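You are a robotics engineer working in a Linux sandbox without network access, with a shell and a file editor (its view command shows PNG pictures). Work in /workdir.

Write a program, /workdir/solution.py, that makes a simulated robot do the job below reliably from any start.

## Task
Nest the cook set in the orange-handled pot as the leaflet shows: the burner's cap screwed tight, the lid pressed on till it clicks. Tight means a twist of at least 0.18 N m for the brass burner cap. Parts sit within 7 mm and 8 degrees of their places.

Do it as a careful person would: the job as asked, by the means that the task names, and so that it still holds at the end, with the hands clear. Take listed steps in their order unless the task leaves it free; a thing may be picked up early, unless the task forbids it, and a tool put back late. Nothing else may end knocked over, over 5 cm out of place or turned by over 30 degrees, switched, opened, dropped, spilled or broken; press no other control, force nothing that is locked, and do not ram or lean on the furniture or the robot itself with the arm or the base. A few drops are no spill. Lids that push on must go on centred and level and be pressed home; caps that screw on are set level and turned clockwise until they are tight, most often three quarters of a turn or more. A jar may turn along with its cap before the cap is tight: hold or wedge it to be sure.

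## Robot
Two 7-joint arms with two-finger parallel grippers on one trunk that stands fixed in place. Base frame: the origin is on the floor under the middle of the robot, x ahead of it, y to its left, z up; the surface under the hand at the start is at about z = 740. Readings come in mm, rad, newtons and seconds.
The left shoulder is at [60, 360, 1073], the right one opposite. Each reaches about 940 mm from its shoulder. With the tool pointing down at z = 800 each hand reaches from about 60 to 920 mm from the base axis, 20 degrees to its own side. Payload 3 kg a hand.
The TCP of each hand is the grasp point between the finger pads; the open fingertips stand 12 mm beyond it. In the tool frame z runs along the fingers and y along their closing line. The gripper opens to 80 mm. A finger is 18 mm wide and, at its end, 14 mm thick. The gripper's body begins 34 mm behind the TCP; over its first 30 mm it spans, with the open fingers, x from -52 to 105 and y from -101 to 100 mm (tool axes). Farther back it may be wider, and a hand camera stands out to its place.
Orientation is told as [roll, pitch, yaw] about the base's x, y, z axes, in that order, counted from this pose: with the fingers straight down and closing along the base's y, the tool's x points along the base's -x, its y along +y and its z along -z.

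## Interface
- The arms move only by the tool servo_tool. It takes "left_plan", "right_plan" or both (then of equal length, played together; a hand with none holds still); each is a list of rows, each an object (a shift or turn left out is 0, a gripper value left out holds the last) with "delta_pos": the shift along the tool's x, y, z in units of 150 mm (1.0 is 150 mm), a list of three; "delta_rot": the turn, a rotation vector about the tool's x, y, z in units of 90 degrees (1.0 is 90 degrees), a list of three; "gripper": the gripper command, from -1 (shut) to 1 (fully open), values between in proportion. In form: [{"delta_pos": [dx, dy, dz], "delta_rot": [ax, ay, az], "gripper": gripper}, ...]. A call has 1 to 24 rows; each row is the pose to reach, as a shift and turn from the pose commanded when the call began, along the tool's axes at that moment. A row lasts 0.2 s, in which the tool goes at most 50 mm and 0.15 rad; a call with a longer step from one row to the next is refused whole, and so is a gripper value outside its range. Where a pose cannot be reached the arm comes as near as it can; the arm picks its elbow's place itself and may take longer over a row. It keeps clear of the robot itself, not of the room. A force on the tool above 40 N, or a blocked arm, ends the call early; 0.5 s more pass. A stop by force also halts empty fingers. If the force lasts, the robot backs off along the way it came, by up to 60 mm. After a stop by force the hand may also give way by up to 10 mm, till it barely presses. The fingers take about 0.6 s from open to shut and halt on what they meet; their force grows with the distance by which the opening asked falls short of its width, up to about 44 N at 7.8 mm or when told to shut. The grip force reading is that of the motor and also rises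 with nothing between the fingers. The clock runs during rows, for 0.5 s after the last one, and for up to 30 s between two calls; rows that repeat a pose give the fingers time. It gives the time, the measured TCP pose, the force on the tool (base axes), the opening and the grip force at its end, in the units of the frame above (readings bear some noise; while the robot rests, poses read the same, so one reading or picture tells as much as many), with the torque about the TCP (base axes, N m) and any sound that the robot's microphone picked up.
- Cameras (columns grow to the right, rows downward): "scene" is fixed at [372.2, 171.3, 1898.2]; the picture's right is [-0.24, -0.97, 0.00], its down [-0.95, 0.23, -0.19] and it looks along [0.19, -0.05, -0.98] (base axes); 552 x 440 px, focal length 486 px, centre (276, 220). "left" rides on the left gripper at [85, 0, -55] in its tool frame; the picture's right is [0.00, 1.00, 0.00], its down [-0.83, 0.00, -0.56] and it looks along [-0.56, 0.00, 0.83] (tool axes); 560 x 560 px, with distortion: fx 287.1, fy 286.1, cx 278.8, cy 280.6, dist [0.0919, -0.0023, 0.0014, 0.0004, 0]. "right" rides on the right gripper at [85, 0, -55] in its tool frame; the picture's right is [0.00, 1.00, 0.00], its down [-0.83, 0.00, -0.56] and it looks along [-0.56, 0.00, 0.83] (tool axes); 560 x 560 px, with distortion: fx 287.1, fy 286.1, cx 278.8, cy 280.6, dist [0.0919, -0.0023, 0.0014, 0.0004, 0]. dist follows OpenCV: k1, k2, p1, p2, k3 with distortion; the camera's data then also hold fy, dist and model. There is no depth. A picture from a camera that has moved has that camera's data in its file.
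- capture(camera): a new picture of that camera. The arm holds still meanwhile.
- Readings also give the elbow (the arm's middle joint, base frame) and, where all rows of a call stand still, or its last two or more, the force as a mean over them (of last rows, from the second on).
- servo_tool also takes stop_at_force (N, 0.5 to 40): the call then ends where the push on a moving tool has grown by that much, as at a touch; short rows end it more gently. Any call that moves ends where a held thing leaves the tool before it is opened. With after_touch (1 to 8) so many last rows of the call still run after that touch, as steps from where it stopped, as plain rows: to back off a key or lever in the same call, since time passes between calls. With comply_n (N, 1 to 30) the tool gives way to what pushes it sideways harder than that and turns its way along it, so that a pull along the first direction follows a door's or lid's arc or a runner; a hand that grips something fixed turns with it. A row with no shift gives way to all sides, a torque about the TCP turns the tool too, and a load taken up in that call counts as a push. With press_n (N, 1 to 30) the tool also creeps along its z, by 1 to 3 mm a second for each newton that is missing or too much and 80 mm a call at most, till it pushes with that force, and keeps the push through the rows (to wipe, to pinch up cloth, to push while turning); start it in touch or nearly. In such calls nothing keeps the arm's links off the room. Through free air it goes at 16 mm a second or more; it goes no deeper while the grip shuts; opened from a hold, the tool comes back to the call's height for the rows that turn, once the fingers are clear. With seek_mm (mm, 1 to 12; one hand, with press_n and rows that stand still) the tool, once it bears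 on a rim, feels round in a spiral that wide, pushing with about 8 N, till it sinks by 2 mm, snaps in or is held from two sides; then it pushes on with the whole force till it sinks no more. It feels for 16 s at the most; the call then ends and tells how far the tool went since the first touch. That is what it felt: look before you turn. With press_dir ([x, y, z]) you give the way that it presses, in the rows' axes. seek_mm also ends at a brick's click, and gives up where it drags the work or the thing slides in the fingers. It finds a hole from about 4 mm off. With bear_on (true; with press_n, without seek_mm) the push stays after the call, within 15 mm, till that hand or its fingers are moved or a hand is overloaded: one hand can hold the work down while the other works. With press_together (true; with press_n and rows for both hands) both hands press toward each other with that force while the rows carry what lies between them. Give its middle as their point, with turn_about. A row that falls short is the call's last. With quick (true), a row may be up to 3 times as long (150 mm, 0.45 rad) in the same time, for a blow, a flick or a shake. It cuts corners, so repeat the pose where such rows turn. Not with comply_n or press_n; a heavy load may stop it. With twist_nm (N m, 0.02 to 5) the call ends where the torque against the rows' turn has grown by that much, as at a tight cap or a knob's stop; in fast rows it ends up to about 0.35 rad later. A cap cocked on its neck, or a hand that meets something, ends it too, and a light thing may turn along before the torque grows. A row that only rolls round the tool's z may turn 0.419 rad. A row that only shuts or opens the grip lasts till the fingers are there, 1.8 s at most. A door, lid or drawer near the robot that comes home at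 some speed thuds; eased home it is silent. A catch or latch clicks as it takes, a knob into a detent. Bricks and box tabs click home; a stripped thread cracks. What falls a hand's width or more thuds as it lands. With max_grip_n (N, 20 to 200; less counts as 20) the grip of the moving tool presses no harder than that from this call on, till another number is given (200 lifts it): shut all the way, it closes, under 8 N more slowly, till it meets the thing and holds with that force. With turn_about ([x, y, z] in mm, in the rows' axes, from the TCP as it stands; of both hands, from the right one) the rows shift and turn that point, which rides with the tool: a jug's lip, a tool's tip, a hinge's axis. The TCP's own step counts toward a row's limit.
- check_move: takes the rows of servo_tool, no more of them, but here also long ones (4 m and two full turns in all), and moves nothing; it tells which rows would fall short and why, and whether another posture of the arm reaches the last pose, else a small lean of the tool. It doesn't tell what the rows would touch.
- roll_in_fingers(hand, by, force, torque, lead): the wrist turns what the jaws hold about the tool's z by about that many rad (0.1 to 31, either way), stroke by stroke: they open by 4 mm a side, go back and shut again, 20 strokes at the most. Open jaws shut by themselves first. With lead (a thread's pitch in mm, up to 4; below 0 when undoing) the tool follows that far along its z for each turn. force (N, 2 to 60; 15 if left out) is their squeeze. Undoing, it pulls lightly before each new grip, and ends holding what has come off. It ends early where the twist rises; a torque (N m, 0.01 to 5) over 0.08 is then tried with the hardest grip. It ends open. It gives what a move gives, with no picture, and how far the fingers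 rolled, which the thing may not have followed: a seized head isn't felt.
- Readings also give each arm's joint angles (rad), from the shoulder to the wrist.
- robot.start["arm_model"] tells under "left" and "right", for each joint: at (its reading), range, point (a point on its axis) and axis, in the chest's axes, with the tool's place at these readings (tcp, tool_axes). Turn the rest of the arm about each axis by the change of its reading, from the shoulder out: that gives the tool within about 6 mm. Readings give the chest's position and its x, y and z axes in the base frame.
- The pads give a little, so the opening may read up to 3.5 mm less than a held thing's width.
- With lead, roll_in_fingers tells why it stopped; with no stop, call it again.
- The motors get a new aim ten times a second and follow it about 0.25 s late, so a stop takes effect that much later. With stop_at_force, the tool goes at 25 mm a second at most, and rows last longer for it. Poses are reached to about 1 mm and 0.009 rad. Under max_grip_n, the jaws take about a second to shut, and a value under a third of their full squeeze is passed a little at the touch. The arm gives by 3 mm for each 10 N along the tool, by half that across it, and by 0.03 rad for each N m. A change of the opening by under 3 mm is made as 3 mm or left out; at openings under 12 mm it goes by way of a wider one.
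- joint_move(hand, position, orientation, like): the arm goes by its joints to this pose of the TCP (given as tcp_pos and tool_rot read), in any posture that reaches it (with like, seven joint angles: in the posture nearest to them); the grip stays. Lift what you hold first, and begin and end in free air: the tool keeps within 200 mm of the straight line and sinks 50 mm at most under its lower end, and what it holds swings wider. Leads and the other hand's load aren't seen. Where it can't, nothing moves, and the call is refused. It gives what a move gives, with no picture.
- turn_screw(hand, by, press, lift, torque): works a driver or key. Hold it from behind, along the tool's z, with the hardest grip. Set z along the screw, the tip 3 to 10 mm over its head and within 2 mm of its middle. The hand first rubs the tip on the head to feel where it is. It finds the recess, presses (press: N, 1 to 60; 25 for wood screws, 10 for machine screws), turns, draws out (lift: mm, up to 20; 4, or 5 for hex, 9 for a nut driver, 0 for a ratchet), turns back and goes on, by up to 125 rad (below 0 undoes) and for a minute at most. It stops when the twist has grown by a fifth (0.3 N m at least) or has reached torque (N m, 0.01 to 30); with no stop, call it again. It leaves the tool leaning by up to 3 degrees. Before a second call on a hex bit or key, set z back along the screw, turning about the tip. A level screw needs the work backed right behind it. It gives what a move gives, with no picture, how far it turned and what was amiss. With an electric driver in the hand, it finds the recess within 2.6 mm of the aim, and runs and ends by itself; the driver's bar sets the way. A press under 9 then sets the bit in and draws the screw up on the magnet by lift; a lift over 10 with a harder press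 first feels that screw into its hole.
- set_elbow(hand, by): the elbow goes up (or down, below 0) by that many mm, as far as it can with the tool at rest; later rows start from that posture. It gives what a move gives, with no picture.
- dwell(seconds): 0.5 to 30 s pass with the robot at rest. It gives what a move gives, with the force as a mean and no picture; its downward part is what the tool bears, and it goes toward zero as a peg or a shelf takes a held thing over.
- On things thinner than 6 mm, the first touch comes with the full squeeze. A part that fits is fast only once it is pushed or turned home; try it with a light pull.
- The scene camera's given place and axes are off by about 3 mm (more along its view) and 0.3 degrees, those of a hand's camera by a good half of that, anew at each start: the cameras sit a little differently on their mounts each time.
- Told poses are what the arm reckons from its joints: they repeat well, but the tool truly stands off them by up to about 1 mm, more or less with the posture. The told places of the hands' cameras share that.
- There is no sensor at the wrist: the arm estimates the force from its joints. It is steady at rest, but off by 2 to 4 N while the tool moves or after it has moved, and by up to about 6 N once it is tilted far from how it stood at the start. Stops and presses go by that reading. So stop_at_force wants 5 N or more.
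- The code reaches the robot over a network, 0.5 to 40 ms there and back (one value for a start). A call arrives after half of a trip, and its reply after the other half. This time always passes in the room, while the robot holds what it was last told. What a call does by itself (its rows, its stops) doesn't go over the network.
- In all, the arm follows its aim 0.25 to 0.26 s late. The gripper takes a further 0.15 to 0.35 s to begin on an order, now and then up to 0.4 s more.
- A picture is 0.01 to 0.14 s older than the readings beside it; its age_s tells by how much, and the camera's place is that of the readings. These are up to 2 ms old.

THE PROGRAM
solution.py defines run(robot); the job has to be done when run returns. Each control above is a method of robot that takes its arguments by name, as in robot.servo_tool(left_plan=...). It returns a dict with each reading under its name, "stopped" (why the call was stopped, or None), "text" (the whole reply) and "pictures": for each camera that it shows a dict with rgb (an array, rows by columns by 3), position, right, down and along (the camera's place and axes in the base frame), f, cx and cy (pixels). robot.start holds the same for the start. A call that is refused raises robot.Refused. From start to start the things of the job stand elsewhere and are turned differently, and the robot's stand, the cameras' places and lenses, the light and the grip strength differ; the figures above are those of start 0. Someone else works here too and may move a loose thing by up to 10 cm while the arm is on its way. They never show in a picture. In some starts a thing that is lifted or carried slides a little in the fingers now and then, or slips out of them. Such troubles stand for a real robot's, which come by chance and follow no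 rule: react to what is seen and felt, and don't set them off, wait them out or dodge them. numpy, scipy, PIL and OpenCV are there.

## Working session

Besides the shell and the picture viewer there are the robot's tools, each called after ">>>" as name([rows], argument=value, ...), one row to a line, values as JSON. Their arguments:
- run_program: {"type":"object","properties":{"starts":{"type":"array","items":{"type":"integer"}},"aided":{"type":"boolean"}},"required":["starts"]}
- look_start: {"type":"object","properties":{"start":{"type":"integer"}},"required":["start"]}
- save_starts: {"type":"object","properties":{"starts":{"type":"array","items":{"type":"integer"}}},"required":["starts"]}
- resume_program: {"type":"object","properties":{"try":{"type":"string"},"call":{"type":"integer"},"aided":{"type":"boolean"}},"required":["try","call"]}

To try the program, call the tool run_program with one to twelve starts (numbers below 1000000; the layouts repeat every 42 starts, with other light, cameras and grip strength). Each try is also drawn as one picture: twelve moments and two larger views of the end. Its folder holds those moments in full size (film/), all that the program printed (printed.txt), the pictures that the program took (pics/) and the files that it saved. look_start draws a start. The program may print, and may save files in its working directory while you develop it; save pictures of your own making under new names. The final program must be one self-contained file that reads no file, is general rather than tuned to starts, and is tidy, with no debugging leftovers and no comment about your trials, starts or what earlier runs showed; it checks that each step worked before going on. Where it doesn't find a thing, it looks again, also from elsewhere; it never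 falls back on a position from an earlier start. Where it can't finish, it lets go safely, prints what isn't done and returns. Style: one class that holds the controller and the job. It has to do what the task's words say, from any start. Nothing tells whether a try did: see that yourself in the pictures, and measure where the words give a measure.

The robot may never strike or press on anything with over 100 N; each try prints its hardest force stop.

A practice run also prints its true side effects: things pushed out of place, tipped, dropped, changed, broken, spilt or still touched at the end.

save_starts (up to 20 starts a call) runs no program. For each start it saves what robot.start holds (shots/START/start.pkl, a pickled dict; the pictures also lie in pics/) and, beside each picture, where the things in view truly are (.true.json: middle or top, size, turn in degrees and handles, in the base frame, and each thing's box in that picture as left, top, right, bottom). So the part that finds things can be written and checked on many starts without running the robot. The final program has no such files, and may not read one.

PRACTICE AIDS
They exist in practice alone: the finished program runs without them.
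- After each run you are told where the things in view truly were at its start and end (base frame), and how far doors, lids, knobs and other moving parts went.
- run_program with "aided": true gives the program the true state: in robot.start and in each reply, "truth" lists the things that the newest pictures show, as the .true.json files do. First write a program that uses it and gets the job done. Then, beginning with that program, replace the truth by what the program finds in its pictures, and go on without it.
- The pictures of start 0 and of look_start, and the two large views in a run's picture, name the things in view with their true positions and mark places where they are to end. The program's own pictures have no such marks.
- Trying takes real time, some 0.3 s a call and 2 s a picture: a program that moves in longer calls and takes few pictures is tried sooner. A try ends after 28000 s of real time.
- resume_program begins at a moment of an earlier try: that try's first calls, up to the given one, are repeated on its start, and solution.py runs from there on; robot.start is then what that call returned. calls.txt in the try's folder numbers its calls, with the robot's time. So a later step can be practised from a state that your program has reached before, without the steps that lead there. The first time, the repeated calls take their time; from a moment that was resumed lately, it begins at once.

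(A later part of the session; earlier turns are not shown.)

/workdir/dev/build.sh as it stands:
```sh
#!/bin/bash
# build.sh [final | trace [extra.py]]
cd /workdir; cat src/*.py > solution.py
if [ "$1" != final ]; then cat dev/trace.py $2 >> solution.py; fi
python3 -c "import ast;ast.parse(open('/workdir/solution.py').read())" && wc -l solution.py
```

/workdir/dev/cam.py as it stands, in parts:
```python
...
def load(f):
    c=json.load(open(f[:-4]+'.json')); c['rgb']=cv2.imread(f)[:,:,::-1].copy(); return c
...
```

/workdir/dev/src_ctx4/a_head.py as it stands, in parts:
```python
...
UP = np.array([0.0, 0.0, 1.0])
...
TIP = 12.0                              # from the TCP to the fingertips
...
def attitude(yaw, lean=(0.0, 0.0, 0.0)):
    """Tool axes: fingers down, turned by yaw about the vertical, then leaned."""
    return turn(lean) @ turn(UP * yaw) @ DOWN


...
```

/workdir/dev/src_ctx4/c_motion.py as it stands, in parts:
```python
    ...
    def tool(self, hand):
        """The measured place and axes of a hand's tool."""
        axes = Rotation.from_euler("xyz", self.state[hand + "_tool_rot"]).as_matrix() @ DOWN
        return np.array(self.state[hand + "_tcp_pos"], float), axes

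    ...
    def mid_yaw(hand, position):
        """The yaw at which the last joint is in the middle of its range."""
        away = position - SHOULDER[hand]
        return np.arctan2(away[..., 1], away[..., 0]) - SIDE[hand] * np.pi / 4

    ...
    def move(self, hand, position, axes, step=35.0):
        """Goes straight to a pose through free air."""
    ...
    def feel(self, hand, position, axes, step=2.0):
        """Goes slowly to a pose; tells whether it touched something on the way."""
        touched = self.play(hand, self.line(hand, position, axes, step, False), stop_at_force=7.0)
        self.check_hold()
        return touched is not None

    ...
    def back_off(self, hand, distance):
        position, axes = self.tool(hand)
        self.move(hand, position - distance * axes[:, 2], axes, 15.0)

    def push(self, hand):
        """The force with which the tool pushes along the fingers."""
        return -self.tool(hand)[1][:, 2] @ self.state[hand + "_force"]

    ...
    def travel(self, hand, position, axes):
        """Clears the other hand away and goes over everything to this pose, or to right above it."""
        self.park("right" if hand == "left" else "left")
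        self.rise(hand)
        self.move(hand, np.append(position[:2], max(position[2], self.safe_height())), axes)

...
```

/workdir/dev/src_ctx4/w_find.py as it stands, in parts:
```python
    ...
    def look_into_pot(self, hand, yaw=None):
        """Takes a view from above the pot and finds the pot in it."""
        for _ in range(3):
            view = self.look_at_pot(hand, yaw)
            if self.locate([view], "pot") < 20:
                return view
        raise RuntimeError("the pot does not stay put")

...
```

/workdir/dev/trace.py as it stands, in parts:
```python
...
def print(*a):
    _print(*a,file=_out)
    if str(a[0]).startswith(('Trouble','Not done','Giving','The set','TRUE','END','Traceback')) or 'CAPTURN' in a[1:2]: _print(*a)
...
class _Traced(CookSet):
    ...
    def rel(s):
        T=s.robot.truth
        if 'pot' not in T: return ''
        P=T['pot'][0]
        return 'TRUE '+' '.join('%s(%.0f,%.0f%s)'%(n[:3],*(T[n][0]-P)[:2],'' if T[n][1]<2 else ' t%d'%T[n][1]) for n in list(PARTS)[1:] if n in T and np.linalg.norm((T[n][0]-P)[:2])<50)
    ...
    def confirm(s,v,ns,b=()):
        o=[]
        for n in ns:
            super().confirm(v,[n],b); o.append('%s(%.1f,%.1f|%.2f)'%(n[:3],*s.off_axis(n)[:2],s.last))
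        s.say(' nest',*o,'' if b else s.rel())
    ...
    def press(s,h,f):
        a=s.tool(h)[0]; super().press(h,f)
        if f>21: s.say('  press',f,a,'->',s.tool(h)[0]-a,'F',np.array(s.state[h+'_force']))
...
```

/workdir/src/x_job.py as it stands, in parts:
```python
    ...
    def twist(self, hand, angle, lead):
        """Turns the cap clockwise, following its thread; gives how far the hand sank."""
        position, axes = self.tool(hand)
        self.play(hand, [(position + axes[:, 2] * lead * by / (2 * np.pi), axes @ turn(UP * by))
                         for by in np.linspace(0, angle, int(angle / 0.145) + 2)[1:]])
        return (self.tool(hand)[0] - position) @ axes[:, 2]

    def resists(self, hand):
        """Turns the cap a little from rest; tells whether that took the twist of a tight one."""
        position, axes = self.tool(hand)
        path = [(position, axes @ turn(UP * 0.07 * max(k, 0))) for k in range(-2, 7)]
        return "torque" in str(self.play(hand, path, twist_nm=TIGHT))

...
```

>>> run_program(starts=[42,43,44,45,46,47,48,49,50,51,52,53], aided=true)

```text
start 42: the program ran to its end; ended at 654 s after 356 calls; force stops 0; side effects: none; picture: runs/028_start42/film.png
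truly, at the start (base frame, mm): orange-handled pot middle [584.0, 68.0, 795.0], turned 16.0 degrees; bright inner pot middle [571.0, 255.0, 790.0], turned -96.0 degrees; green camp bowl middle [603.0, -139.0, 786.0], turned -173.0 degrees; orange camp bowl middle [864.0, 388.0, 779.0], turned 22.0 degrees; brass spirit burner middle [830.0, -13.0, 774.0], turned -143.0 degrees; black simmer ring middle [799.0, 186.0, 761.0], turned -89.0 degrees; red windshield middle [566.0, 422.0, 779.0], turned 63.0 degrees; brass burner cap middle [819.0, -132.0, 761.0], turned -154.0 degrees; cook set lid middle [777.0, -349.0, 769.0], turned 80.0 degrees; cook set board middle [705.0, 70.0, 747.0], turned -89.0 degrees
truly, at the end (base frame, mm): orange-handled pot middle [585.0, 70.0, 795.0], turned 16.0 degrees; bright inner pot middle [582.0, 70.0, 793.0], turned -110.0 degrees; green camp bowl middle [584.0, 72.0, 793.0], turned -162.0 degrees; orange camp bowl middle [583.0, 72.0, 793.0], turned -11.0 degrees; brass spirit burner middle [583.0, 72.0, 790.0], turned 102.0 degrees; black simmer ring middle [583.0, 72.0, 809.0], turned -101.0 degrees; red windshield middle [585.0, 71.0, 795.0], turned 30.0 degrees; brass burner cap middle [583.0, 72.0, 807.0], turned -73.0 degrees; cook set lid middle [584.0, 73.0, 843.0], turned 88.0 degrees; green hiking shorts middle [579.0, -642.0, 773.0], its own corners (two of the hem, then the upper outer ends) [[532.0, -632.0, 741.0], [537.0, -749.0, 741.0], [646.0, -764.0, 745.0], [672.0, -615.0, 743.0]], the middle of its top edge [601.0, -719.0, 741.0], 19% lying open
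[266 497s] CAPTURN 876.0
[280 523s] CAPTURN 882.0
The set is nested, the cap tight and the lid home.
TRUE inn(-2,-3) gre(-0,-1) ora(-1,-1) bur(-1,-1) cap(-1,-1) rin(-1,-1) win(1,-2) lid(-0,-0)
END calls 356 pics 71 clock 654 cpu 47

start 43: the program ran to its end; ended at 563 s after 292 calls; force stops 0; side effects: none; picture: runs/028_start43/film.png
truly, at the start (base frame, mm): orange-handled pot middle [622.0, 63.0, 795.0], turned -95.0 degrees; bright inner pot middle [569.0, 250.0, 790.0], turned 165.0 degrees; green camp bowl middle [606.0, -124.0, 786.0], turned 59.0 degrees; orange camp bowl middle [818.0, 385.0, 782.0], turned -114.0 degrees; brass spirit burner middle [813.0, 105.0, 774.0], turned -51.0 degrees; black simmer ring middle [806.0, 215.0, 761.0], turned 147.0 degrees; red windshield middle [555.0, 438.0, 777.0], turned 125.0 degrees; brass burner cap middle [815.0, -165.0, 761.0], turned -89.0 degrees; cook set lid middle [733.0, -381.0, 769.0], turned -53.0 degrees; cook set board middle [718.0, 49.0, 747.0], turned -89.0 degrees
truly, at the end (base frame, mm): orange-handled pot middle [623.0, 63.0, 795.0], turned -95.0 degrees; bright inner pot middle [624.0, 63.0, 793.0], turned 151.0 degrees; green camp bowl middle [625.0, 62.0, 793.0], turned 65.0 degrees; orange camp bowl middle [625.0, 64.0, 793.0], turned -146.0 degrees; brass spirit burner middle [627.0, 62.0, 790.0], turned 153.0 degrees; black simmer ring middle [626.0, 62.0, 809.0], turned 134.0 degrees; red windshield middle [625.0, 63.0, 795.0], turned 92.0 degrees; brass burner cap middle [627.0, 62.0, 807.0], turned -15.0 degrees; cook set lid middle [626.0, 63.0, 843.0], turned -36.0 degrees; green hiking shorts middle [579.0, -642.0, 773.0], its own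 corners (two of the hem, then the upper outer ends) [[532.0, -632.0, 741.0], [537.0, -749.0, 741.0], [646.0, -764.0, 745.0], [672.0, -615.0, 743.0]], the middle of its top edge [601.0, -719.0, 741.0], 19% lying open
[214 422s] CAPTURN 877.0
[227 444s] CAPTURN 884.0
The set is nested, the cap tight and the lid home.
TRUE inn(-2,0) gre(-1,-1) ora(-1,1) bur(1,-1) cap(1,-1) rin(-0,-1) win(-1,0) lid(-0,0)
END calls 292 pics 62 clock 563 cpu 43

start 44: the program ran to its end; ended at 567 s after 304 calls; force stops 0; side effects: none; picture: runs/028_start44/film.png
truly, at the start (base frame, mm): orange-handled pot middle [605.0, 95.0, 795.0], turned -171.0 degrees; bright inner pot middle [575.0, 281.0, 790.0], turned -17.0 degrees; green camp bowl middle [597.0, -87.0, 786.0], turned -91.0 degrees; orange camp bowl middle [738.0, 548.0, 779.0], turned 158.0 degrees; brass spirit burner middle [770.0, 29.0, 774.0], turned -25.0 degrees; black simmer ring middle [786.0, 295.0, 761.0], turned 139.0 degrees; red windshield middle [581.0, 514.0, 779.0], turned 27.0 degrees; brass burner cap middle [728.0, -104.0, 761.0], turned -76.0 degrees; cook set lid middle [714.0, -342.0, 769.0], turned 166.0 degrees; cook set board middle [660.0, 97.0, 747.0], turned -91.0 degrees; cook set leaflet middle [946.0, 57.0, 873.0], turned -90.0 degrees
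truly, at the end (base frame, mm): orange-handled pot middle [605.0, 95.0, 795.0], turned -171.0 degrees; bright inner pot middle [603.0, 91.0, 793.0], turned -30.0 degrees; green camp bowl middle [603.0, 91.0, 793.0], turned -87.0 degrees; orange camp bowl middle [605.0, 92.0, 793.0], turned 108.0 degrees; brass spirit burner middle [605.0, 91.0, 790.0], turned -12.0 degrees; black simmer ring middle [604.0, 92.0, 809.0], turned 131.0 degrees; red windshield middle [607.0, 93.0, 795.0], turned -11.0 degrees; brass burner cap middle [605.0, 91.0, 807.0], turned 147.0 degrees; cook set lid middle [605.0, 92.0, 843.0], turned -178.0 degrees; green hiking shorts middle [529.0, -592.0, 773.0], its own corners (two of the hem, then the upper outer ends) [[482.0, -582.0, 741.0], [487.0, -699.0, 741.0], [596.0, -714.0, 745.0], [622.0, -565.0, 743.0]], the middle of its top edge [551.0, -669.0, 741.0], 19% lying open
[205 391s] CAPTURN 875.0
[239 452s] CAPTURN 880.0
The set is nested, the cap tight and the lid home.
TRUE inn(-3,-1) gre(-3,-1) ora(-1,0) bur(-1,-1) cap(-1,-1) rin(-2,0) win(1,1) lid(-1,0)
END calls 304 pics 61 clock 567 cpu 41

start 45: the program ran to its end; ended at 718 s after 361 calls; force stops 0; side effects: none; picture: runs/028_start45/film.png
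truly, at the start (base frame, mm): orange-handled pot middle [735.0, 26.0, 795.0], turned -90.0 degrees; bright inner pot middle [639.0, 206.0, 790.0], turned -78.0 degrees; green camp bowl middle [700.0, -150.0, 786.0], turned -124.0 degrees; orange camp bowl middle [831.0, 439.0, 782.0], turned 26.0 degrees; brass spirit burner middle [840.0, 222.0, 774.0], turned 10.0 degrees; black simmer ring middle [883.0, 103.0, 761.0], turned -116.0 degrees; red windshield middle [626.0, 455.0, 774.0], turned 117.0 degrees; brass burner cap middle [872.0, -93.0, 761.0], turned 104.0 degrees; cook set lid middle [819.0, -378.0, 769.0], turned 95.0 degrees
truly, at the end (base frame, mm): orange-handled pot middle [688.0, 11.0, 795.0], turned -86.0 degrees; bright inner pot middle [690.0, 12.0, 793.0], turned -89.0 degrees; green camp bowl middle [692.0, 12.0, 793.0], turned -118.0 degrees; orange camp bowl middle [692.0, 12.0, 793.0], turned -14.0 degrees; brass spirit burner middle [693.0, 12.0, 790.0], turned -144.0 degrees; black simmer ring middle [693.0, 13.0, 809.0], turned 158.0 degrees; red windshield middle [693.0, 9.0, 795.0], turned 73.0 degrees; brass burner cap middle [693.0, 12.0, 807.0], turned -96.0 degrees; cook set lid middle [692.0, 12.0, 843.0], turned 96.0 degrees; green hiking shorts middle [629.0, -643.0, 773.0], its own corners (two of the hem, then the upper outer ends) [[581.0, -633.0, 741.0], [587.0, -750.0, 741.0], [696.0, -764.0, 745.0], [722.0, -615.0, 743.0]], the middle of its top edge [650.0, -719.0, 741.0], 19% lying open
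[263 525s] CAPTURN 877.0
[277 550s] CAPTURN 882.0
The set is nested, the cap tight and the lid home.
TRUE inn(-1,1) gre(1,1) ora(1,1) bur(2,1) cap(2,1) rin(2,2) win(2,-2) lid(1,1)
END calls 361 pics 73 clock 718 cpu 55

start 46: the program ran to its end; ended at 602 s after 327 calls; force stops 0; side effects: none; picture: runs/028_start46/film.png
truly, at the start (base frame, mm): orange-handled pot middle [577.0, 47.0, 795.0], turned 116.0 degrees; bright inner pot middle [541.0, 244.0, 790.0], turned 174.0 degrees; green camp bowl middle [532.0, -277.0, 786.0], turned -3.0 degrees; orange camp bowl middle [714.0, 422.0, 782.0], turned -104.0 degrees; brass spirit burner middle [771.0, -88.0, 774.0], turned 157.0 degrees; black simmer ring middle [760.0, 40.0, 761.0], turned -97.0 degrees; red windshield middle [501.0, 402.0, 777.0], turned 110.0 degrees; brass burner cap middle [710.0, -187.0, 761.0], turned -46.0 degrees; cook set lid middle [728.0, -410.0, 769.0], turned 17.0 degrees; cook set board middle [658.0, 11.0, 747.0], turned -91.0 degrees
truly, at the end (base frame, mm): orange-handled pot middle [576.0, 47.0, 795.0], turned 115.0 degrees; bright inner pot middle [574.0, 45.0, 793.0], turned 160.0 degrees; green camp bowl middle [576.0, 46.0, 793.0], turned 18.0 degrees; orange camp bowl middle [572.0, 45.0, 793.0], turned -145.0 degrees; brass spirit burner middle [572.0, 45.0, 790.0], turned -61.0 degrees; black simmer ring middle [571.0, 46.0, 809.0], turned -109.0 degrees; red windshield middle [574.0, 46.0, 795.0], turned 78.0 degrees; brass burner cap middle [572.0, 45.0, 807.0], turned -70.0 degrees; cook set lid middle [573.0, 45.0, 843.0], turned 30.0 degrees; green hiking shorts middle [529.0, -692.0, 773.0], its own corners (two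 of the hem, then the upper outer ends) [[482.0, -682.0, 741.0], [487.0, -799.0, 741.0], [596.0, -814.0, 745.0], [622.0, -665.0, 743.0]], the middle of its top edge [551.0, -769.0, 741.0], 19% lying open
[237 445s] CAPTURN 877.0
[251 468s] CAPTURN 883.0
The set is nested, the cap tight and the lid home.
TRUE inn(1,-1) gre(3,0) ora(-1,-1) bur(-1,-1) cap(-1,-1) rin(-2,0) win(1,0) lid(0,-1)
END calls 327 pics 64 clock 602 cpu 43

start 47: the program ran to its end; ended at 629 s after 331 calls; force stops 0; side effects: none; picture: runs/028_start47/film.png
truly, at the start (base frame, mm): orange-handled pot middle [566.0, -9.0, 795.0], turned -122.0 degrees; bright inner pot middle [613.0, 180.0, 790.0], turned -90.0 degrees; green camp bowl middle [581.0, -211.0, 786.0], turned 89.0 degrees; orange camp bowl middle [735.0, 362.0, 782.0], turned 135.0 degrees; brass spirit burner middle [740.0, 91.0, 774.0], turned -28.0 degrees; black simmer ring middle [755.0, 201.0, 761.0], turned -100.0 degrees; red windshield middle [524.0, 351.0, 779.0], turned 21.0 degrees; brass burner cap middle [782.0, -227.0, 761.0], turned -11.0 degrees; cook set lid middle [674.0, -402.0, 769.0], turned -105.0 degrees; cook set board middle [668.0, -10.0, 747.0], turned -90.0 degrees
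truly, at the end (base frame, mm): orange-handled pot middle [566.0, -8.0, 795.0], turned -122.0 degrees; bright inner pot middle [567.0, -8.0, 793.0], turned -106.0 degrees; green camp bowl middle [566.0, -10.0, 793.0], turned 99.0 degrees; orange camp bowl middle [569.0, -10.0, 793.0], turned 93.0 degrees; brass spirit burner middle [569.0, -9.0, 790.0], turned 159.0 degrees; black simmer ring middle [570.0, -9.0, 809.0], turned -102.0 degrees; red windshield middle [568.0, -8.0, 795.0], turned -9.0 degrees; brass burner cap middle [569.0, -9.0, 807.0], turned 14.0 degrees; cook set lid middle [568.0, -10.0, 843.0], turned -97.0 degrees; green hiking shorts middle [529.0, -692.0, 773.0], its own corners (two of the hem, then the upper outer ends) [[482.0, -682.0, 741.0], [487.0, -799.0, 741.0], [596.0, -814.0, 745.0], [622.0, -665.0, 743.0]], the middle of its top edge [551.0, -769.0, 741.0], 19% lying open
Trouble: SLIP burner ['move', 'rise', 'pick', 'nest'] call 116
Trouble: the burner slipped out of the fingers
[233 462s] CAPTURN 876.0
[267 516s] CAPTURN 882.0
The set is nested, the cap tight and the lid home.
TRUE inn(-2,2) gre(-3,-0) ora(0,-0) bur(0,1) cap(0,1) rin(1,1) win(-1,2) lid(-1,-0)
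END calls 331 pics 74 clock 629 cpu 61

start 48: the program ran to its end; ended at 749 s after 414 calls; force stops 0; side effects: none; picture: runs/028_start48/film.png
truly, at the start (base frame, mm): orange-handled pot middle [568.0, -21.0, 795.0], turned 88.0 degrees; bright inner pot middle [601.0, 192.0, 790.0], turned -165.0 degrees; green camp bowl middle [581.0, -184.0, 786.0], turned 1.0 degrees; orange camp bowl middle [739.0, 444.0, 779.0], turned -51.0 degrees; brass spirit burner middle [830.0, -84.0, 774.0], turned -122.0 degrees; black simmer ring middle [810.0, 174.0, 761.0], turned -95.0 degrees; red windshield middle [574.0, 425.0, 773.0], turned 180.0 degrees; brass burner cap middle [843.0, 92.0, 761.0], turned -104.0 degrees; cook set lid middle [772.0, -253.0, 769.0], turned -102.0 degrees
truly, at the end (base frame, mm): orange-handled pot middle [610.0, -13.0, 795.0], turned 86.0 degrees; bright inner pot middle [605.0, -13.0, 793.0], turned 179.0 degrees; green camp bowl middle [607.0, -13.0, 793.0], turned 5.0 degrees; orange camp bowl middle [606.0, -14.0, 793.0], turned -110.0 degrees; brass spirit burner middle [607.0, -14.0, 790.0], turned -31.0 degrees; black simmer ring middle [608.0, -13.0, 809.0], turned -111.0 degrees; red windshield middle [606.0, -13.0, 795.0], turned 133.0 degrees; brass burner cap middle [607.0, -14.0, 807.0], turned 94.0 degrees; cook set lid middle [607.0, -13.0, 843.0], turned -89.0 degrees; green hiking shorts middle [579.0, -693.0, 773.0], its own corners (two of the hem, then the upper outer ends) [[531.0, -683.0, 741.0], [537.0, -800.0, 741.0], [646.0, -814.0, 745.0], [672.0, -665.0, 743.0]], the middle of its top edge [600.0, -769.0, 741.0], 19% lying open
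Trouble: the burner does not sit in its place
[296 560s] CAPTURN 877.0
[324 606s] CAPTURN 884.0
The set is nested, the cap tight and the lid home.
TRUE inn(-2,-0) gre(0,-0) ora(-1,-1) bur(0,-1) cap(0,-1) rin(1,-0) win(-1,-0) lid(0,-0)
END calls 414 pics 83 clock 749 cpu 55

start 49: the program ran to its end; ended at 549 s after 293 calls; force stops 0; side effects: none; picture: runs/028_start49/film.png
truly, at the start (base frame, mm): orange-handled pot middle [579.0, 90.0, 795.0], turned -54.0 degrees; bright inner pot middle [607.0, 279.0, 790.0], turned -91.0 degrees; green camp bowl middle [546.0, -142.0, 786.0], turned -116.0 degrees; orange camp bowl middle [766.0, 379.0, 782.0], turned 94.0 degrees; brass spirit burner middle [744.0, 11.0, 774.0], turned 13.0 degrees; black simmer ring middle [762.0, 241.0, 761.0], turned -98.0 degrees; red windshield middle [716.0, 543.0, 775.0], turned -123.0 degrees; brass burner cap middle [736.0, -105.0, 761.0], turned -167.0 degrees; cook set lid middle [609.0, -341.0, 769.0], turned -7.0 degrees; cook set board middle [658.0, 88.0, 747.0], turned -91.0 degrees; green hiking shorts middle [529.0, -592.0, 773.0], its own corners (two of the hem, then the upper outer ends) [[482.0, -582.0, 741.0], [487.0, -699.0, 741.0], [596.0, -714.0, 745.0], [622.0, -565.0, 743.0]], the middle of its top edge [551.0, -669.0, 741.0], 19% lying open
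truly, at the end (base frame, mm): orange-handled pot middle [579.0, 91.0, 795.0], turned -54.0 degrees; bright inner pot middle [580.0, 93.0, 793.0], turned -107.0 degrees; green camp bowl middle [582.0, 92.0, 793.0], turned -110.0 degrees; orange camp bowl middle [581.0, 92.0, 793.0], turned 59.0 degrees; brass spirit burner middle [579.0, 92.0, 790.0], turned 171.0 degrees; black simmer ring middle [580.0, 91.0, 809.0], turned -119.0 degrees; red windshield middle [582.0, 92.0, 795.0], turned -161.0 degrees; brass burner cap middle [579.0, 92.0, 807.0], turned -168.0 degrees; cook set lid middle [582.0, 93.0, 843.0], turned -6.0 degrees; green hiking shorts middle [529.0, -592.0, 773.0], its own corners (two of the hem, then the upper outer ends) [[482.0, -582.0, 741.0], [487.0, -699.0, 741.0], [596.0, -714.0, 745.0], [622.0, -565.0, 743.0]], the middle of its top edge [551.0, -669.0, 741.0], 19% lying open
[211 402s] CAPTURN 876.0
[228 434s] CAPTURN 883.0
The set is nested, the cap tight and the lid home.
TRUE inn(-2,-0) gre(0,-1) ora(-1,-1) bur(-3,-1) cap(-3,-1) rin(-2,-2) win(0,-1) lid(0,-0)
END calls 293 pics 60 clock 549 cpu 42

start 50: the program ran to its end; ended at 709 s after 376 calls; force stops 0; side effects: none; picture: runs/028_start50/film.png
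truly, at the start (base frame, mm): orange-handled pot middle [528.0, -9.0, 795.0], turned 2.0 degrees; bright inner pot middle [612.0, 172.0, 790.0], turned -90.0 degrees; green camp bowl middle [505.0, -212.0, 783.0], turned -125.0 degrees; orange camp bowl middle [815.0, 340.0, 782.0], turned -172.0 degrees; brass spirit burner middle [745.0, -34.0, 774.0], turned -25.0 degrees; black simmer ring middle [781.0, 169.0, 761.0], turned -112.0 degrees; red windshield middle [534.0, 403.0, 775.0], turned -65.0 degrees; brass burner cap middle [657.0, -89.0, 761.0], turned -166.0 degrees; cook set lid middle [660.0, -404.0, 769.0], turned -4.0 degrees
truly, at the end (base frame, mm): orange-handled pot middle [546.0, -12.0, 795.0], turned 0.0 degrees; bright inner pot middle [545.0, -7.0, 793.0], turned -87.0 degrees; green camp bowl middle [544.0, -9.0, 793.0], turned -126.0 degrees; orange camp bowl middle [545.0, -8.0, 793.0], turned 147.0 degrees; brass spirit burner middle [544.0, -9.0, 790.0], turned 98.0 degrees; black simmer ring middle [544.0, -9.0, 809.0], turned -145.0 degrees; red windshield middle [544.0, -7.0, 795.0], turned -109.0 degrees; brass burner cap middle [544.0, -9.0, 807.0], turned 126.0 degrees; cook set lid middle [546.0, -9.0, 843.0], turned 10.0 degrees; green hiking shorts middle [529.0, -692.0, 773.0], its own corners (two of the hem, then the upper outer ends) [[482.0, -682.0, 741.0], [487.0, -799.0, 741.0], [596.0, -814.0, 745.0], [622.0, -665.0, 743.0]], the middle of its top edge [551.0, -769.0, 741.0], 19% lying open
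Trouble: SLIP inner pot ['move', 'travel', 'aim', 'aim', 'put_in'] call 78
Trouble: the inner pot slipped out of the fingers
[285 549s] CAPTURN 875.0
[300 578s] CAPTURN 885.0
The set is nested, the cap tight and the lid home.
TRUE inn(-1,2) gre(-2,-0) ora(-1,0) bur(-2,-0) cap(-2,-0) rin(-2,-0) win(-2,2) lid(0,-0)
END calls 376 pics 84 clock 709 cpu 69

start 51: the program ran to its end; ended at 634 s after 339 calls; force stops 0; side effects: none; picture: runs/028_start51/film.png
truly, at the start (base frame, mm): orange-handled pot middle [626.0, 23.0, 795.0], turned 92.0 degrees; bright inner pot middle [597.0, 228.0, 790.0], turned 74.0 degrees; green camp bowl middle [620.0, -163.0, 786.0], turned 39.0 degrees; orange camp bowl middle [810.0, 342.0, 782.0], turned -144.0 degrees; brass spirit burner middle [767.0, -84.0, 774.0], turned 4.0 degrees; black simmer ring middle [770.0, 36.0, 761.0], turned -152.0 degrees; red windshield middle [563.0, 390.0, 779.0], turned -57.0 degrees; brass burner cap middle [825.0, -169.0, 761.0], turned -166.0 degrees; cook set lid middle [776.0, -350.0, 769.0], turned -70.0 degrees; cook set board middle [707.0, 25.0, 747.0], turned -87.0 degrees
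truly, at the end (base frame, mm): orange-handled pot middle [626.0, 23.0, 795.0], turned 92.0 degrees; bright inner pot middle [619.0, 22.0, 793.0], turned 58.0 degrees; green camp bowl middle [621.0, 23.0, 793.0], turned 48.0 degrees; orange camp bowl middle [622.0, 24.0, 793.0], turned -177.0 degrees; brass spirit burner middle [623.0, 22.0, 790.0], turned -119.0 degrees; black simmer ring middle [624.0, 22.0, 809.0], turned -85.0 degrees; red windshield middle [623.0, 23.0, 795.0], turned -88.0 degrees; brass burner cap middle [623.0, 22.0, 807.0], turned -84.0 degrees; cook set lid middle [622.0, 23.0, 843.0], turned -66.0 degrees; green hiking shorts middle [579.0, -692.0, 773.0], its own corners (two of the hem, then the upper outer ends) [[532.0, -682.0, 741.0], [537.0, -799.0, 741.0], [646.0, -814.0, 745.0], [672.0, -665.0, 743.0]], the middle of its top edge [601.0, -769.0, 741.0], 19% lying open
Trouble: the burner is not where it was
[251 479s] CAPTURN 878.0
[274 518s] CAPTURN 883.0
The set is nested, the cap tight and the lid home.
TRUE inn(-4,-1) gre(-2,0) ora(-1,1) bur(0,-1) cap(0,-1) rin(1,-1) win(0,0) lid(-1,0)
END calls 339 pics 75 clock 634 cpu 60

start 52: the program ran to its end; ended at 688 s after 363 calls; force stops 0; side effects: none; picture: runs/028_start52/film.png
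truly, at the start (base frame, mm): orange-handled pot middle [579.0, 10.0, 791.0], turned 160.0 degrees; bright inner pot middle [658.0, 204.0, 790.0], turned 102.0 degrees; green camp bowl middle [712.0, -183.0, 786.0], turned -175.0 degrees; orange camp bowl middle [916.0, 345.0, 782.0], turned -173.0 degrees; brass spirit burner middle [747.0, -1.0, 774.0], turned 47.0 degrees; black simmer ring middle [844.0, 151.0, 761.0], turned -150.0 degrees; red windshield middle [618.0, 427.0, 774.0], turned 25.0 degrees; brass burner cap middle [846.0, 3.0, 761.0], turned 5.0 degrees; cook set lid middle [701.0, -382.0, 769.0], turned 10.0 degrees; cook set board middle [757.0, 12.0, 747.0], turned -92.0 degrees
truly, at the end (base frame, mm): orange-handled pot middle [512.0, 5.0, 780.0], turned 159.0 degrees; bright inner pot middle [510.0, 3.0, 778.0], turned 85.0 degrees; green camp bowl middle [510.0, 3.0, 778.0], turned -161.0 degrees; orange camp bowl middle [511.0, 1.0, 778.0], turned 144.0 degrees; brass spirit burner middle [511.0, 1.0, 775.0], turned 46.0 degrees; black simmer ring middle [511.0, 2.0, 794.0], turned -158.0 degrees; red windshield middle [510.0, 3.0, 780.0], turned -17.0 degrees; brass burner cap middle [511.0, 1.0, 792.0], turned -89.0 degrees; cook set lid middle [511.0, 2.0, 828.0], turned 20.0 degrees
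[257 498s] CAPTURN 878.0
[273 530s] CAPTURN 883.0
The set is nested, the cap tight and the lid home.
TRUE inn(-1,1) gre(-1,1) ora(0,-1) bur(0,-1) cap(0,-1) rin(0,0) win(-1,1) lid(0,0)
END calls 363 pics 75 clock 688 cpu 49

start 53: the program ran to its end; ended at 712 s after 384 calls; force stops 0; side effects: none; picture: runs/028_start53/film.png
truly, at the start (base frame, mm): orange-handled pot middle [612.0, 84.0, 795.0], turned 2.0 degrees; bright inner pot middle [664.0, 253.0, 790.0], turned -92.0 degrees; green camp bowl middle [588.0, -108.0, 786.0], turned 22.0 degrees; orange camp bowl middle [789.0, 448.0, 782.0], turned 45.0 degrees; brass spirit burner middle [836.0, -14.0, 774.0], turned 99.0 degrees; black simmer ring middle [790.0, 238.0, 761.0], turned -62.0 degrees; red windshield middle [562.0, 443.0, 777.0], turned 85.0 degrees; brass burner cap middle [774.0, -160.0, 761.0], turned 56.0 degrees; cook set lid middle [770.0, -327.0, 769.0], turned -147.0 degrees; cook set board middle [713.0, 61.0, 747.0], turned -92.0 degrees
truly, at the end (base frame, mm): orange-handled pot middle [612.0, 83.0, 795.0], turned 2.0 degrees; bright inner pot middle [610.0, 85.0, 793.0], turned -104.0 degrees; green camp bowl middle [610.0, 87.0, 793.0], turned 29.0 degrees; orange camp bowl middle [611.0, 86.0, 793.0], turned 7.0 degrees; brass spirit burner middle [611.0, 85.0, 790.0], turned -142.0 degrees; black simmer ring middle [610.0, 85.0, 809.0], turned -75.0 degrees; red windshield middle [613.0, 86.0, 795.0], turned 53.0 degrees; brass burner cap middle [611.0, 85.0, 807.0], turned -3.0 degrees; cook set lid middle [612.0, 86.0, 843.0], turned -142.0 degrees; green hiking shorts middle [579.0, -642.0, 773.0], its own corners (two of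 the hem, then the upper outer ends) [[532.0, -632.0, 741.0], [537.0, -749.0, 741.0], [646.0, -764.0, 745.0], [672.0, -615.0, 743.0]], the middle of its top edge [601.0, -719.0, 741.0], 19% lying open
Trouble: SLIP cap ['move', 'rise', 'pick', 'nest'] call 181
Trouble: the cap slipped out of the fingers
[285 538s] CAPTURN 874.0
[309 581s] CAPTURN 884.0
The set is nested, the cap tight and the lid home.
TRUE inn(-2,-1) gre(-2,1) ora(-1,-0) bur(-1,-1) cap(-1,-1) rin(-2,-1) win(1,-0) lid(0,-0)
END calls 384 pics 83 clock 712 cpu 62
```

```bash
cd /workdir
echo ---48; grep -n -B14 -A10 "Trouble" runs/028_start48/trace.txt | cut -c1-230; echo ---51; grep -n -B8 -A8 "Trouble" runs/028_start51/trace.txt | cut -c1-230
```

```text
---48
36-[124 235s]  nest inn(-2.3,-0.5|0.94) gre(-3.3,-0.6|0.92) ora(-0.3,-0.3|0.92) TRUE inn(-2,-0) gre(-3,1) ora(0,1)
37-[124 235s] GRIP burner right yaw 1.05 side 1 slant -0.30 False 1.7
38-[127 246s]  locate burner [830.  -83.6 755. ] t0.0 off 3.5 sc 0.92 err [0.  0.4 0. ] T0
39-[129 247s]  locate burner [830.  -83.5 755. ] t0.0 off 0.1 sc 0.91 err [-0.   0.5  0. ] T0
40-[134 256s]  load burner was [10.8 -0.  41. ] t17.0 now [10.8 -0.  41. ] t17.0 sc 0.20 gap 45.6 None
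41-[134 256s]  spot [ 774. -100.  755.] from [829.7 -84.  868.4]
42-[137 266s]  release over aim [222.4 -78.7 -25.6] F [0.2 0.7 1.3] gap 45.6 grip 35.8
43-[139 269s] GRIP burner right yaw 1.66 side 1 slant 0.00 True 0.8
44-[142 272s]  locate burner [ 775.4 -100.2  755. ] t0.0 off 1.4 sc 0.94 err [ 0.4 -0.2  0. ] T0
45-[144 273s]  locate burner [ 775.4 -100.3  755. ] t0.0 off 0.0 sc 0.94 err [ 0.4 -0.3  0. ] T0
46-[150 284s]  load burner was [ 0.3  0.5 41.1] t0.1 now [-0.8 -0.4 41.1] t0.9 sc 0.87 gap 45.6 err [-0.6 -0.2  0. ] T0
47-[150 284s]  nest pot(0.0,0.0|0.85) ora(-0.4,0.7|0.81) 
48-[153 293s]  release over aim [ 0.6 -0.3 -0.4] F [ 0.3 -0.8  1.1] gap 45.6 grip 35.8
49-[158 298s] SEAT burner False sc 0.35 False
50:Trouble: the burner does not sit in its place
51-[164 313s]  heap [607.7 -14.5 770.7] t0.4 0.94
52-[164 313s] FALLEN burner True [607.7 -14.5 770.7] t0.4 err [ 0.6 -0.4 -0.3] T0
53-[164 313s] survey {'cap': '[842.6  88.9 755. ] t0.0', 'ring': '[810.6 170.7 755. ] t0.0', 'windshield': '[576.3 417.7 750.8] t12.1', 'lid': '[ 772.7 -254.1  755. ] t0.0', 'pot': '[606.3 -13.5 755. ] t0.0', 'burner': '[607.7 -14
54-[166 319s] SEAT burner True sc 0.91 err [0.5 0.  0. ] T0
55-[168 320s]  nest inn(-2.8,-0.1|0.93) gre(-3.7,0.2|0.93) ora(-0.9,0.9|0.89) bur(1.0,-0.3|0.91) TRUE inn(-2,-0) gre(-3,1) ora(0,1) bur(1,-0)
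56-[168 320s]  NUDGE green bowl
57-[176 333s]  nest inn(-2.4,1.0|0.92) gre(-0.9,0.3|0.91) ora(2.0,0.8|0.89) bur(3.2,-0.9|0.95) TRUE inn(-2,-0) gre(-1,-0) ora(2,1) bur(3,-0)
58-[176 333s]  SLIDE burner
59-[187 348s]  nest inn(-2.6,0.2|0.91) gre(-1.3,0.2|0.91) ora(1.8,0.8|0.91) bur(0.7,0.7|0.92) TRUE inn(-2,-0) gre(-1,-0) ora(2,1) bur(1,1)
60-[187 348s] GRIP cap left yaw -0.44 side 1 slant -0.30 False 1.8
---51
27-[99 195s]  nest pot(0.0,0.0|0.83) gre(-0.7,-0.7|0.88) 
28-[103 203s]  release over aim [ 0.1 -0.4 25.4] F [0.6 0.2 0.8] gap 3.3 grip 37.6
29-[107 208s] SEAT orange bowl True sc 0.92 err [ 1.  -0.2  0.5] T0
30-[109 209s]  nest inn(-2.1,-1.4|0.95) gre(-0.0,-1.4|0.93) ora(-0.5,-0.4|0.91) TRUE inn(-3,-1) gre(-1,-1) ora(-2,0)
31-[109 209s] GRIP burner right yaw 1.69 side 1 slant 0.00 True 0.8
32-[112 219s]  locate burner [766.5 -83.2 755. ] t0.0 off 1.8 sc 0.94 err [-0.5  0.8  0. ] T0
33-[114 221s]  locate burner [ 731.5 -102.7  755. ] t0.0 off 40.1 sc 0.88 err [17.5 10.3  0. ] T0
34-[114 221s] GRIP burner right yaw 1.53 side 1 slant 0.00 True 0.7
35:Trouble: the burner is not where it was
36-[135 251s] survey {'pot': '[621.6  23.2 755. ] t0.0', 'burner': '[ 688.7 -127.3  755. ] t0.0', 'cap': '[ 824.7 -168.6  755. ] t0.0', 'ring': '[770.5  36.5 755. ] t0.0', 'windshield': '[563.8 390.3 755. ] t0.0', 'lid': '[ 776.1 
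37-[135 251s] GRIP burner right yaw 1.22 side 1 slant 0.00 True 0.7
38-[137 266s]  locate burner [ 688.  -127.4  755. ] t0.0 off 0.8 sc 0.92 err [-0.   0.6  0. ] T0
39-[139 268s]  locate burner [ 688.1 -127.7  755. ] t0.0 off 0.3 sc 0.90 err [0.1 0.3 0. ] T0
40-[145 278s]  load burner was [-0.6 -0.6 40.6] t0.5 now [-0.9  0.  40.1] t1.0 sc 0.86 gap 45.5 err [-0.7 -0.2  0.8] T0
41-[145 278s]  nest pot(0.0,0.0|0.84) ora(-0.8,0.6|0.92) 
42-[148 287s]  release over aim [ 0.4 -0.   0.5] F [ 0.3 -0.7  0.8] gap 45.5 grip 38.1
43-[153 292s] SEAT burner True sc 0.93 err [-0.6  0.6  0. ] T0
```

```bash
cd /workdir; for s in 42 43 44 45 46 47 48 49 50 51 52 53; do echo $s $(grep -h "stroke" runs/028_start$s/trace.txt | grep "@" | cut -c1-200) $(grep -h "release" runs/028_start$s/trace.txt | sed -n 5p | sed 's/.*grip/grip/') $(grep CAPTURN runs/028_start$s/trace.txt | tail -1); done; echo; grep -h -A3 "SLIP" runs/028_start{47,50,53}/trace.txt | cut -c1-250
```

```text
42 [275 518s] stroke ['0.5', 'True@15N'] [583.4 69.5 814.8] F [0.5 1.4 1.1] grip 27.9 [280 523s] CAPTURN 882.0
43 [222 439s] stroke ['0.1', 'True@18N'] [626.1 61.4 816.4] F [0.6 0.1 1.9] grip 38.6 [227 444s] CAPTURN 884.0
44 [215 416s] stroke ['1.7', 'True@15N'] [605.6 91.9 814.6] F [-3.6 -1.6 0.5] grip 21.9 [239 452s] CAPTURN 880.0
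45 [272 545s] stroke ['0.2', 'True@15N'] [693.7 12.1 816.5] F [-2.2 -0.1 2.3] grip 40.0 [277 550s] CAPTURN 882.0
46 [245 462s] stroke ['1.1', 'True@18N'] [572.7 44.2 815.2] F [-0.7 0.2 3.6] grip 37.8 [251 468s] CAPTURN 883.0
47 [243 483s] stroke ['0.5', 'False@16N', 'False@14N', 'True@14N'] [567.4 -10.9 815.4] F [-1.2 -0.9 1.9] grip 26.2 [267 516s] CAPTURN 882.0
48 [307 584s] stroke ['1.0', 'False@16N', 'False@17N', 'False@16N', 'True@16N'] [607.1 -14.8 815.8] F [0.4 0.7 3.5] grip 35.8 [324 606s] CAPTURN 884.0
49 [223 429s] stroke ['0.1', 'False@15N', 'False@15N', 'False@16N', 'True@15N'] [580.5 92. 814.3] F [ 0.5 -0.5 2.4] grip 32.0 [228 434s] CAPTURN 883.0
50 [294 572s] stroke ['0.2', 'True@21N'] [544.9 -9.6 814.7] F [-1.6 0.2 4.5] grip 23.6 [300 578s] CAPTURN 885.0
51 [260 499s] stroke ['0.3', 'True@16N'] [621.8 22.2 815.2] F [-1.6 -1.9 2.9] grip 38.0 [274 518s] CAPTURN 883.0
52 [268 526s] stroke ['0.3', 'False@16N', 'True@16N'] [511. 1.6 800. ] F [-0.9 -0.3 0.7] grip 24.7 [273 530s] CAPTURN 883.0
53 [295 562s] stroke ['-0.0', 'False@19N', 'True@20N'] [611.3 84.9 816.7] F [-0.6 -1.4 4.7] grip 38.4 [309 581s] CAPTURN 884.0

Trouble: SLIP burner ['move', 'rise', 'pick', 'nest'] call 116
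Trouble: the burner slipped out of the fingers
[123 237s]  heap [722.2  88.4 755.3] t0.3 0.93
[123 237s] FALLEN burner True [722.3  88.6 755. ] t0.0 err [-0.7  0.6  0. ] T0
--
Trouble: SLIP inner pot ['move', 'travel', 'aim', 'aim', 'put_in'] call 78
Trouble: the inner pot slipped out of the fingers
[85 173s]  heap [561.5 139.1 752. ] t1.5 0.74
[85 173s] FALLEN inner pot True [562. 139. 755.] t0.0 err [-1.  -0.  -0.5] T0
--
Trouble: SLIP cap ['move', 'rise', 'pick', 'nest'] call 181
Trouble: the cap slipped out of the fingers
[188 342s]  heap [ 713.  -154.3  754.6] t0.1 0.92
[188 342s] FALLEN cap True [ 713.  -154.3  755. ] t0.0 err [ 0.  -0.3  0.5] T0
```

```bash
cd /workdir; sed -n '/SEAT cap/,/GRIP ring/p' runs/028_start44/trace.txt | cut -c1-200; python3 - <<'E'
import json
log=json.load(open('/workdir/runs/028_start44/log.json'))
print([(e['call'],e['hand']) for e in log if 195<e['call']<245])
E
```

```text
[150 270s] SEAT cap True sc 0.82 err [-0.6  0.2 -0.5] T0
[152 271s]  nest cap(3.0,0.4|0.80) TRUE inn(-3,-1) gre(-3,-1) ora(-1,1) bur(2,0) cap(2,0)
[161 294s]   stroke ['0.8', '0.8', '0.6'] [607.7  91.8 819.2] F [-1.1 -0.7  5.2]
[174 324s]   stroke ['0.6', '0.8', '0.6'] [607.   91.5 816.5] F [-1.9 -2.   6.4]
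[186 354s]   stroke ['0.4', '0.6', '0.8'] [607.3  90.7 815. ] F [-1.5 -0.5  5.2]
[199 385s]   stroke ['0.5', '0.3', '0.3'] [606.8  91.1 814.9] F [-2.3  0.3  7.9]
[205 391s]  nest inn(-1.8,-1.2|0.96) gre(-2.0,-1.0|0.96) ora(-1.2,1.5|0.96) cap(1.7,-0.3|0.78) TRUE inn(-3,-1) gre(-3,-1) ora(-2,2) bur(1,-1) cap(1,-1)
[205 391s] CAPTURN 875.0
[215 416s]   stroke ['1.7', 'True@15N'] [605.6  91.9 814.6] F [-3.6 -1.6  0.5]
[220 421s]  nest inn(-2.5,-0.8|0.93) gre(-2.8,-0.7|0.89) ora(-2.0,2.3|0.89) cap(0.2,0.2|0.85) TRUE inn(-3,-1) gre(-3,-1) ora(-2,2) bur(0,0) cap(0,0)
[220 421s]  NUDGE orange bowl
[228 435s]  nest inn(-1.5,-1.0|0.95) gre(-1.7,-0.5|0.94) ora(0.2,1.3|0.94) cap(2.4,-1.1|0.88) TRUE inn(-3,-1) gre(-3,-1) ora(-1,1) bur(1,-1) cap(1,-1)
[228 435s]  SLIDE cap
[239 452s]  nest inn(-2.8,-0.0|0.90) gre(-2.7,-0.3|0.90) ora(-0.7,1.6|0.90) cap(-1.3,0.3|0.87) TRUE inn(-3,-1) gre(-3,-1) ora(-1,1) bur(-2,-1) cap(-2,-1)
[239 452s] CAPTURN 880.0
[239 452s] GRIP ring left yaw -0.49 side 1 slant 0.00 True 0.4
[(205, 'right'), (220, 'right'), (228, 'right'), (239, 'right'), (242, 'left'), (244, 'left')]
```

```bash
cd /workdir; cat > dev/b1.py <<'E'
def _body(j):
    h='right'; pot=j.where['pot']
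    j.robot.capture(camera=h); Y=j.robot.yaw; r0=Y['cap']-Y['burner']
    for force in (18,24,30):
        j.confirm(j.look_into_pot(h),['cap'])
        cap=j.where['cap']; axes=attitude(j.mid_yaw(h,pot.foot)+1.5)
        top=np.append(cap.foot[:2],pot.foot[2]+57.5+TIP)
        j.opening[h]=32.0
        j.travel(h,top,axes); j.move(h,top+10*UP,axes,15.0)
        t=j.feel(h,top-8*UP,axes,1.5)
        _print('touch',t,j.tool(h)[0]-top)
        j.press(h,force); q0=j.state[h+'_ft_torque'][2]
        for k in range(3):
            s=j.twist(h,0.25,0.0); _print(' twist sink %.1f F %.1f dT %.3f gap %.1f'%(s,j.push(h),j.state[h+'_ft_torque'][2]-q0,j.state[h+'_finger_gap']))
        _print(' resists',[j.resists(h) for _ in range(3)])
        j.press(h,0.0); j.back_off(h,22.0)
        j.confirm(j.look_into_pot(h),['cap']); Y=j.robot.yaw
        _print('force',force,'gain',(r0-Y['cap']+Y['burner']+180)%360-180,j.rel(),[Y[n] for n in ('pot','inner pot','green bowl','orange bowl','burner')])
E
python3 dev/res.py 028_start44 239 dev/b1.py
```

```text
1328 solution.py
```

>>> resume_program(try="028_start44", call=239, aided=true)

```text
start 44: the program ran to its end; ended at 530 s after 52 calls; force stops 0; side effects: none; picture: runs/029_start44/film.png
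truly, at the start (base frame, mm): orange-handled pot middle [605.0, 95.0, 795.0], turned -171.0 degrees; bright inner pot middle [575.0, 281.0, 790.0], turned -17.0 degrees; green camp bowl middle [597.0, -87.0, 786.0], turned -91.0 degrees; orange camp bowl middle [738.0, 548.0, 779.0], turned 158.0 degrees; brass spirit burner middle [770.0, 29.0, 774.0], turned -25.0 degrees; black simmer ring middle [786.0, 295.0, 761.0], turned 139.0 degrees; red windshield middle [581.0, 514.0, 779.0], turned 27.0 degrees; brass burner cap middle [728.0, -104.0, 761.0], turned -76.0 degrees; cook set lid middle [714.0, -342.0, 769.0], turned 166.0 degrees; cook set board middle [660.0, 97.0, 747.0], turned -91.0 degrees; cook set leaflet middle [946.0, 57.0, 873.0], turned -90.0 degrees
truly, at the end (base frame, mm): orange-handled pot middle [604.0, 96.0, 795.0], turned -172.0 degrees; bright inner pot middle [603.0, 92.0, 793.0], turned -32.0 degrees; green camp bowl middle [602.0, 94.0, 793.0], turned -93.0 degrees; orange camp bowl middle [603.0, 98.0, 793.0], turned 97.0 degrees; brass spirit burner middle [603.0, 98.0, 790.0], turned 92.0 degrees; black simmer ring middle [786.0, 295.0, 761.0], turned 139.0 degrees; red windshield middle [581.0, 514.0, 779.0], turned 27.0 degrees; brass burner cap middle [603.0, 98.0, 807.0], turned -119.0 degrees; cook set lid middle [714.0, -342.0, 769.0], turned 166.0 degrees; cook set board middle [660.0, 97.0, 747.0], turned -91.0 degrees; cook set leaflet middle [946.0, 57.0, 873.0], turned -90.0 degrees
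touch True [-0.4  0.7  0.4]
 twist sink 0.0 F 17.8 dT 0.230 gap 32.6
 twist sink -0.0 F 17.2 dT 0.200 gap 32.6
 twist sink 0.0 F 16.2 dT 0.060 gap 32.6
 resists [True, False, False]
force 18 gain 2.0 TRUE inn(-1,-1) gre(-2,0) ora(-0,2) bur(-1,2) cap(-1,2) [-172.0, -30.0, -88.0, 105.0, -102.0]
touch True [ 0.7 -0.1  0.6]
 twist sink 0.0 F 21.2 dT 0.160 gap 32.6
 twist sink -0.0 F 20.9 dT 0.170 gap 32.6
 twist sink 0.0 F 20.1 dT 0.220 gap 32.6
 resists [False, True, False]
force 24 gain 6.0 TRUE inn(-1,0) gre(-2,1) ora(-0,4) bur(1,2) cap(1,2) [-172.0, -31.0, -90.0, 101.0, 168.0]
touch True [-0.1  0.7  0.5]
 twist sink -0.1 F 28.0 dT 0.200 gap 32.2
 twist sink 0.0 F 26.8 dT 0.130 gap 32.2
 twist sink 0.1 F 25.2 dT 0.250 gap 32.2
 resists [True, True, False]
force 30 gain 10.0 TRUE inn(-1,-1) gre(-2,1) ora(-1,5) bur(-1,5) cap(-1,5) [-172.0, -32.0, -93.0, 97.0, 92.0]
TRUE inn(-1,-1) gre(-2,1) ora(-1,5) bur(-1,5) cap(-1,5)
END calls 291 pics 6 clock 530 cpu 3
```

```bash
cd /workdir; cat runs/029_start44/trace.txt | grep -i heard
python3 - <<'E'
import pickle,glob
f=sorted(glob.glob('/workdir/shots/*/start.pkl'))[0]
s=pickle.load(open(f,'rb'))
for h in ('left','right'):
    m=s['arm_model'][h]
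    print(h, m if not isinstance(m,dict) else '')
    if isinstance(m,dict):
        for k,v in m.items():
            if isinstance(v,list) and isinstance(v[0],dict):
                for x in v: print('  ',x)
            else: print(k,v)
E
grep -rh -m1 -A3 "check_move" runs/*/printed.txt | head -20; grep -l check_move dev/*.py | head
```

```text
left 
at [0.21066, -0.08482, 0.08831, 2.19266, 0.00873, 1.03323, 0.29391]
range [[-2.86234, 2.86234], [-1.72788, 1.72788], [-2.86234, 2.86234], [0.10472, 3.03687], [-2.86234, 2.86234], [-0.57596, 3.12414], [-3.64774, 2.07694]]
point [[60.0, 360.0, 0.0], [60.0, 360.0, 0.0], [33.8, 365.6, 314.9], [112.4, 341.4, 321.8], [468.3, 232.8, 196.2], [468.3, 232.8, 196.2], [552.5, 207.3, 89.2]]
axis [[0.0, 0.0, -1.0], [0.2091, 0.9779, 0.0], [0.0829, -0.0177, -0.9964], [0.2942, 0.9557, 0.0075], [-0.8222, 0.2491, 0.5118], [0.2899, 0.9571, 0.0], [-0.0004, 0.0001, 1.0]]
slides [False, False, False, False, False, False, False]
tcp [552.6, 207.3, -10.8]
tool_axes [[-1.0, 0.0003, -0.0004], [0.0003, 1.0, -0.0001], [0.0004, -0.0001, -1.0]]
right 
at [0.26616, -0.13317, 0.10804, 2.28464, 0.0171, 0.98943, 0.36355]
range [[-2.86234, 2.86234], [-1.72788, 1.72788], [-2.86234, 2.86234], [0.10472, 3.03687], [-2.86234, 2.86234], [-0.57596, 3.12414], [-3.64774, 2.07694]]
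point [[60.0, -360.0, 0.0], [60.0, -360.0, 0.0], [19.5, -371.0, 313.2], [95.6, -341.1, 324.1], [437.4, -209.5, 182.2], [437.4, -209.5, 182.2], [519.6, -178.2, 75.2]]
axis [[0.0, 0.0, 1.0], [-0.263, 0.9648, 0.0], [-0.1282, -0.0349, 0.9911], [-0.3645, 0.9311, -0.0143], [0.7811, 0.2973, -0.5491], [-0.3557, 0.9346, 0.0], [0.0002, 0.0, -1.0]]
slides [False, False, False, False, False, False, False]
tcp [519.6, -178.2, -24.8]
tool_axes [[-1.0, -0.0002, -0.0002], [-0.0002, 1.0, 0.0], [0.0002, 0.0, -1.0]]
```

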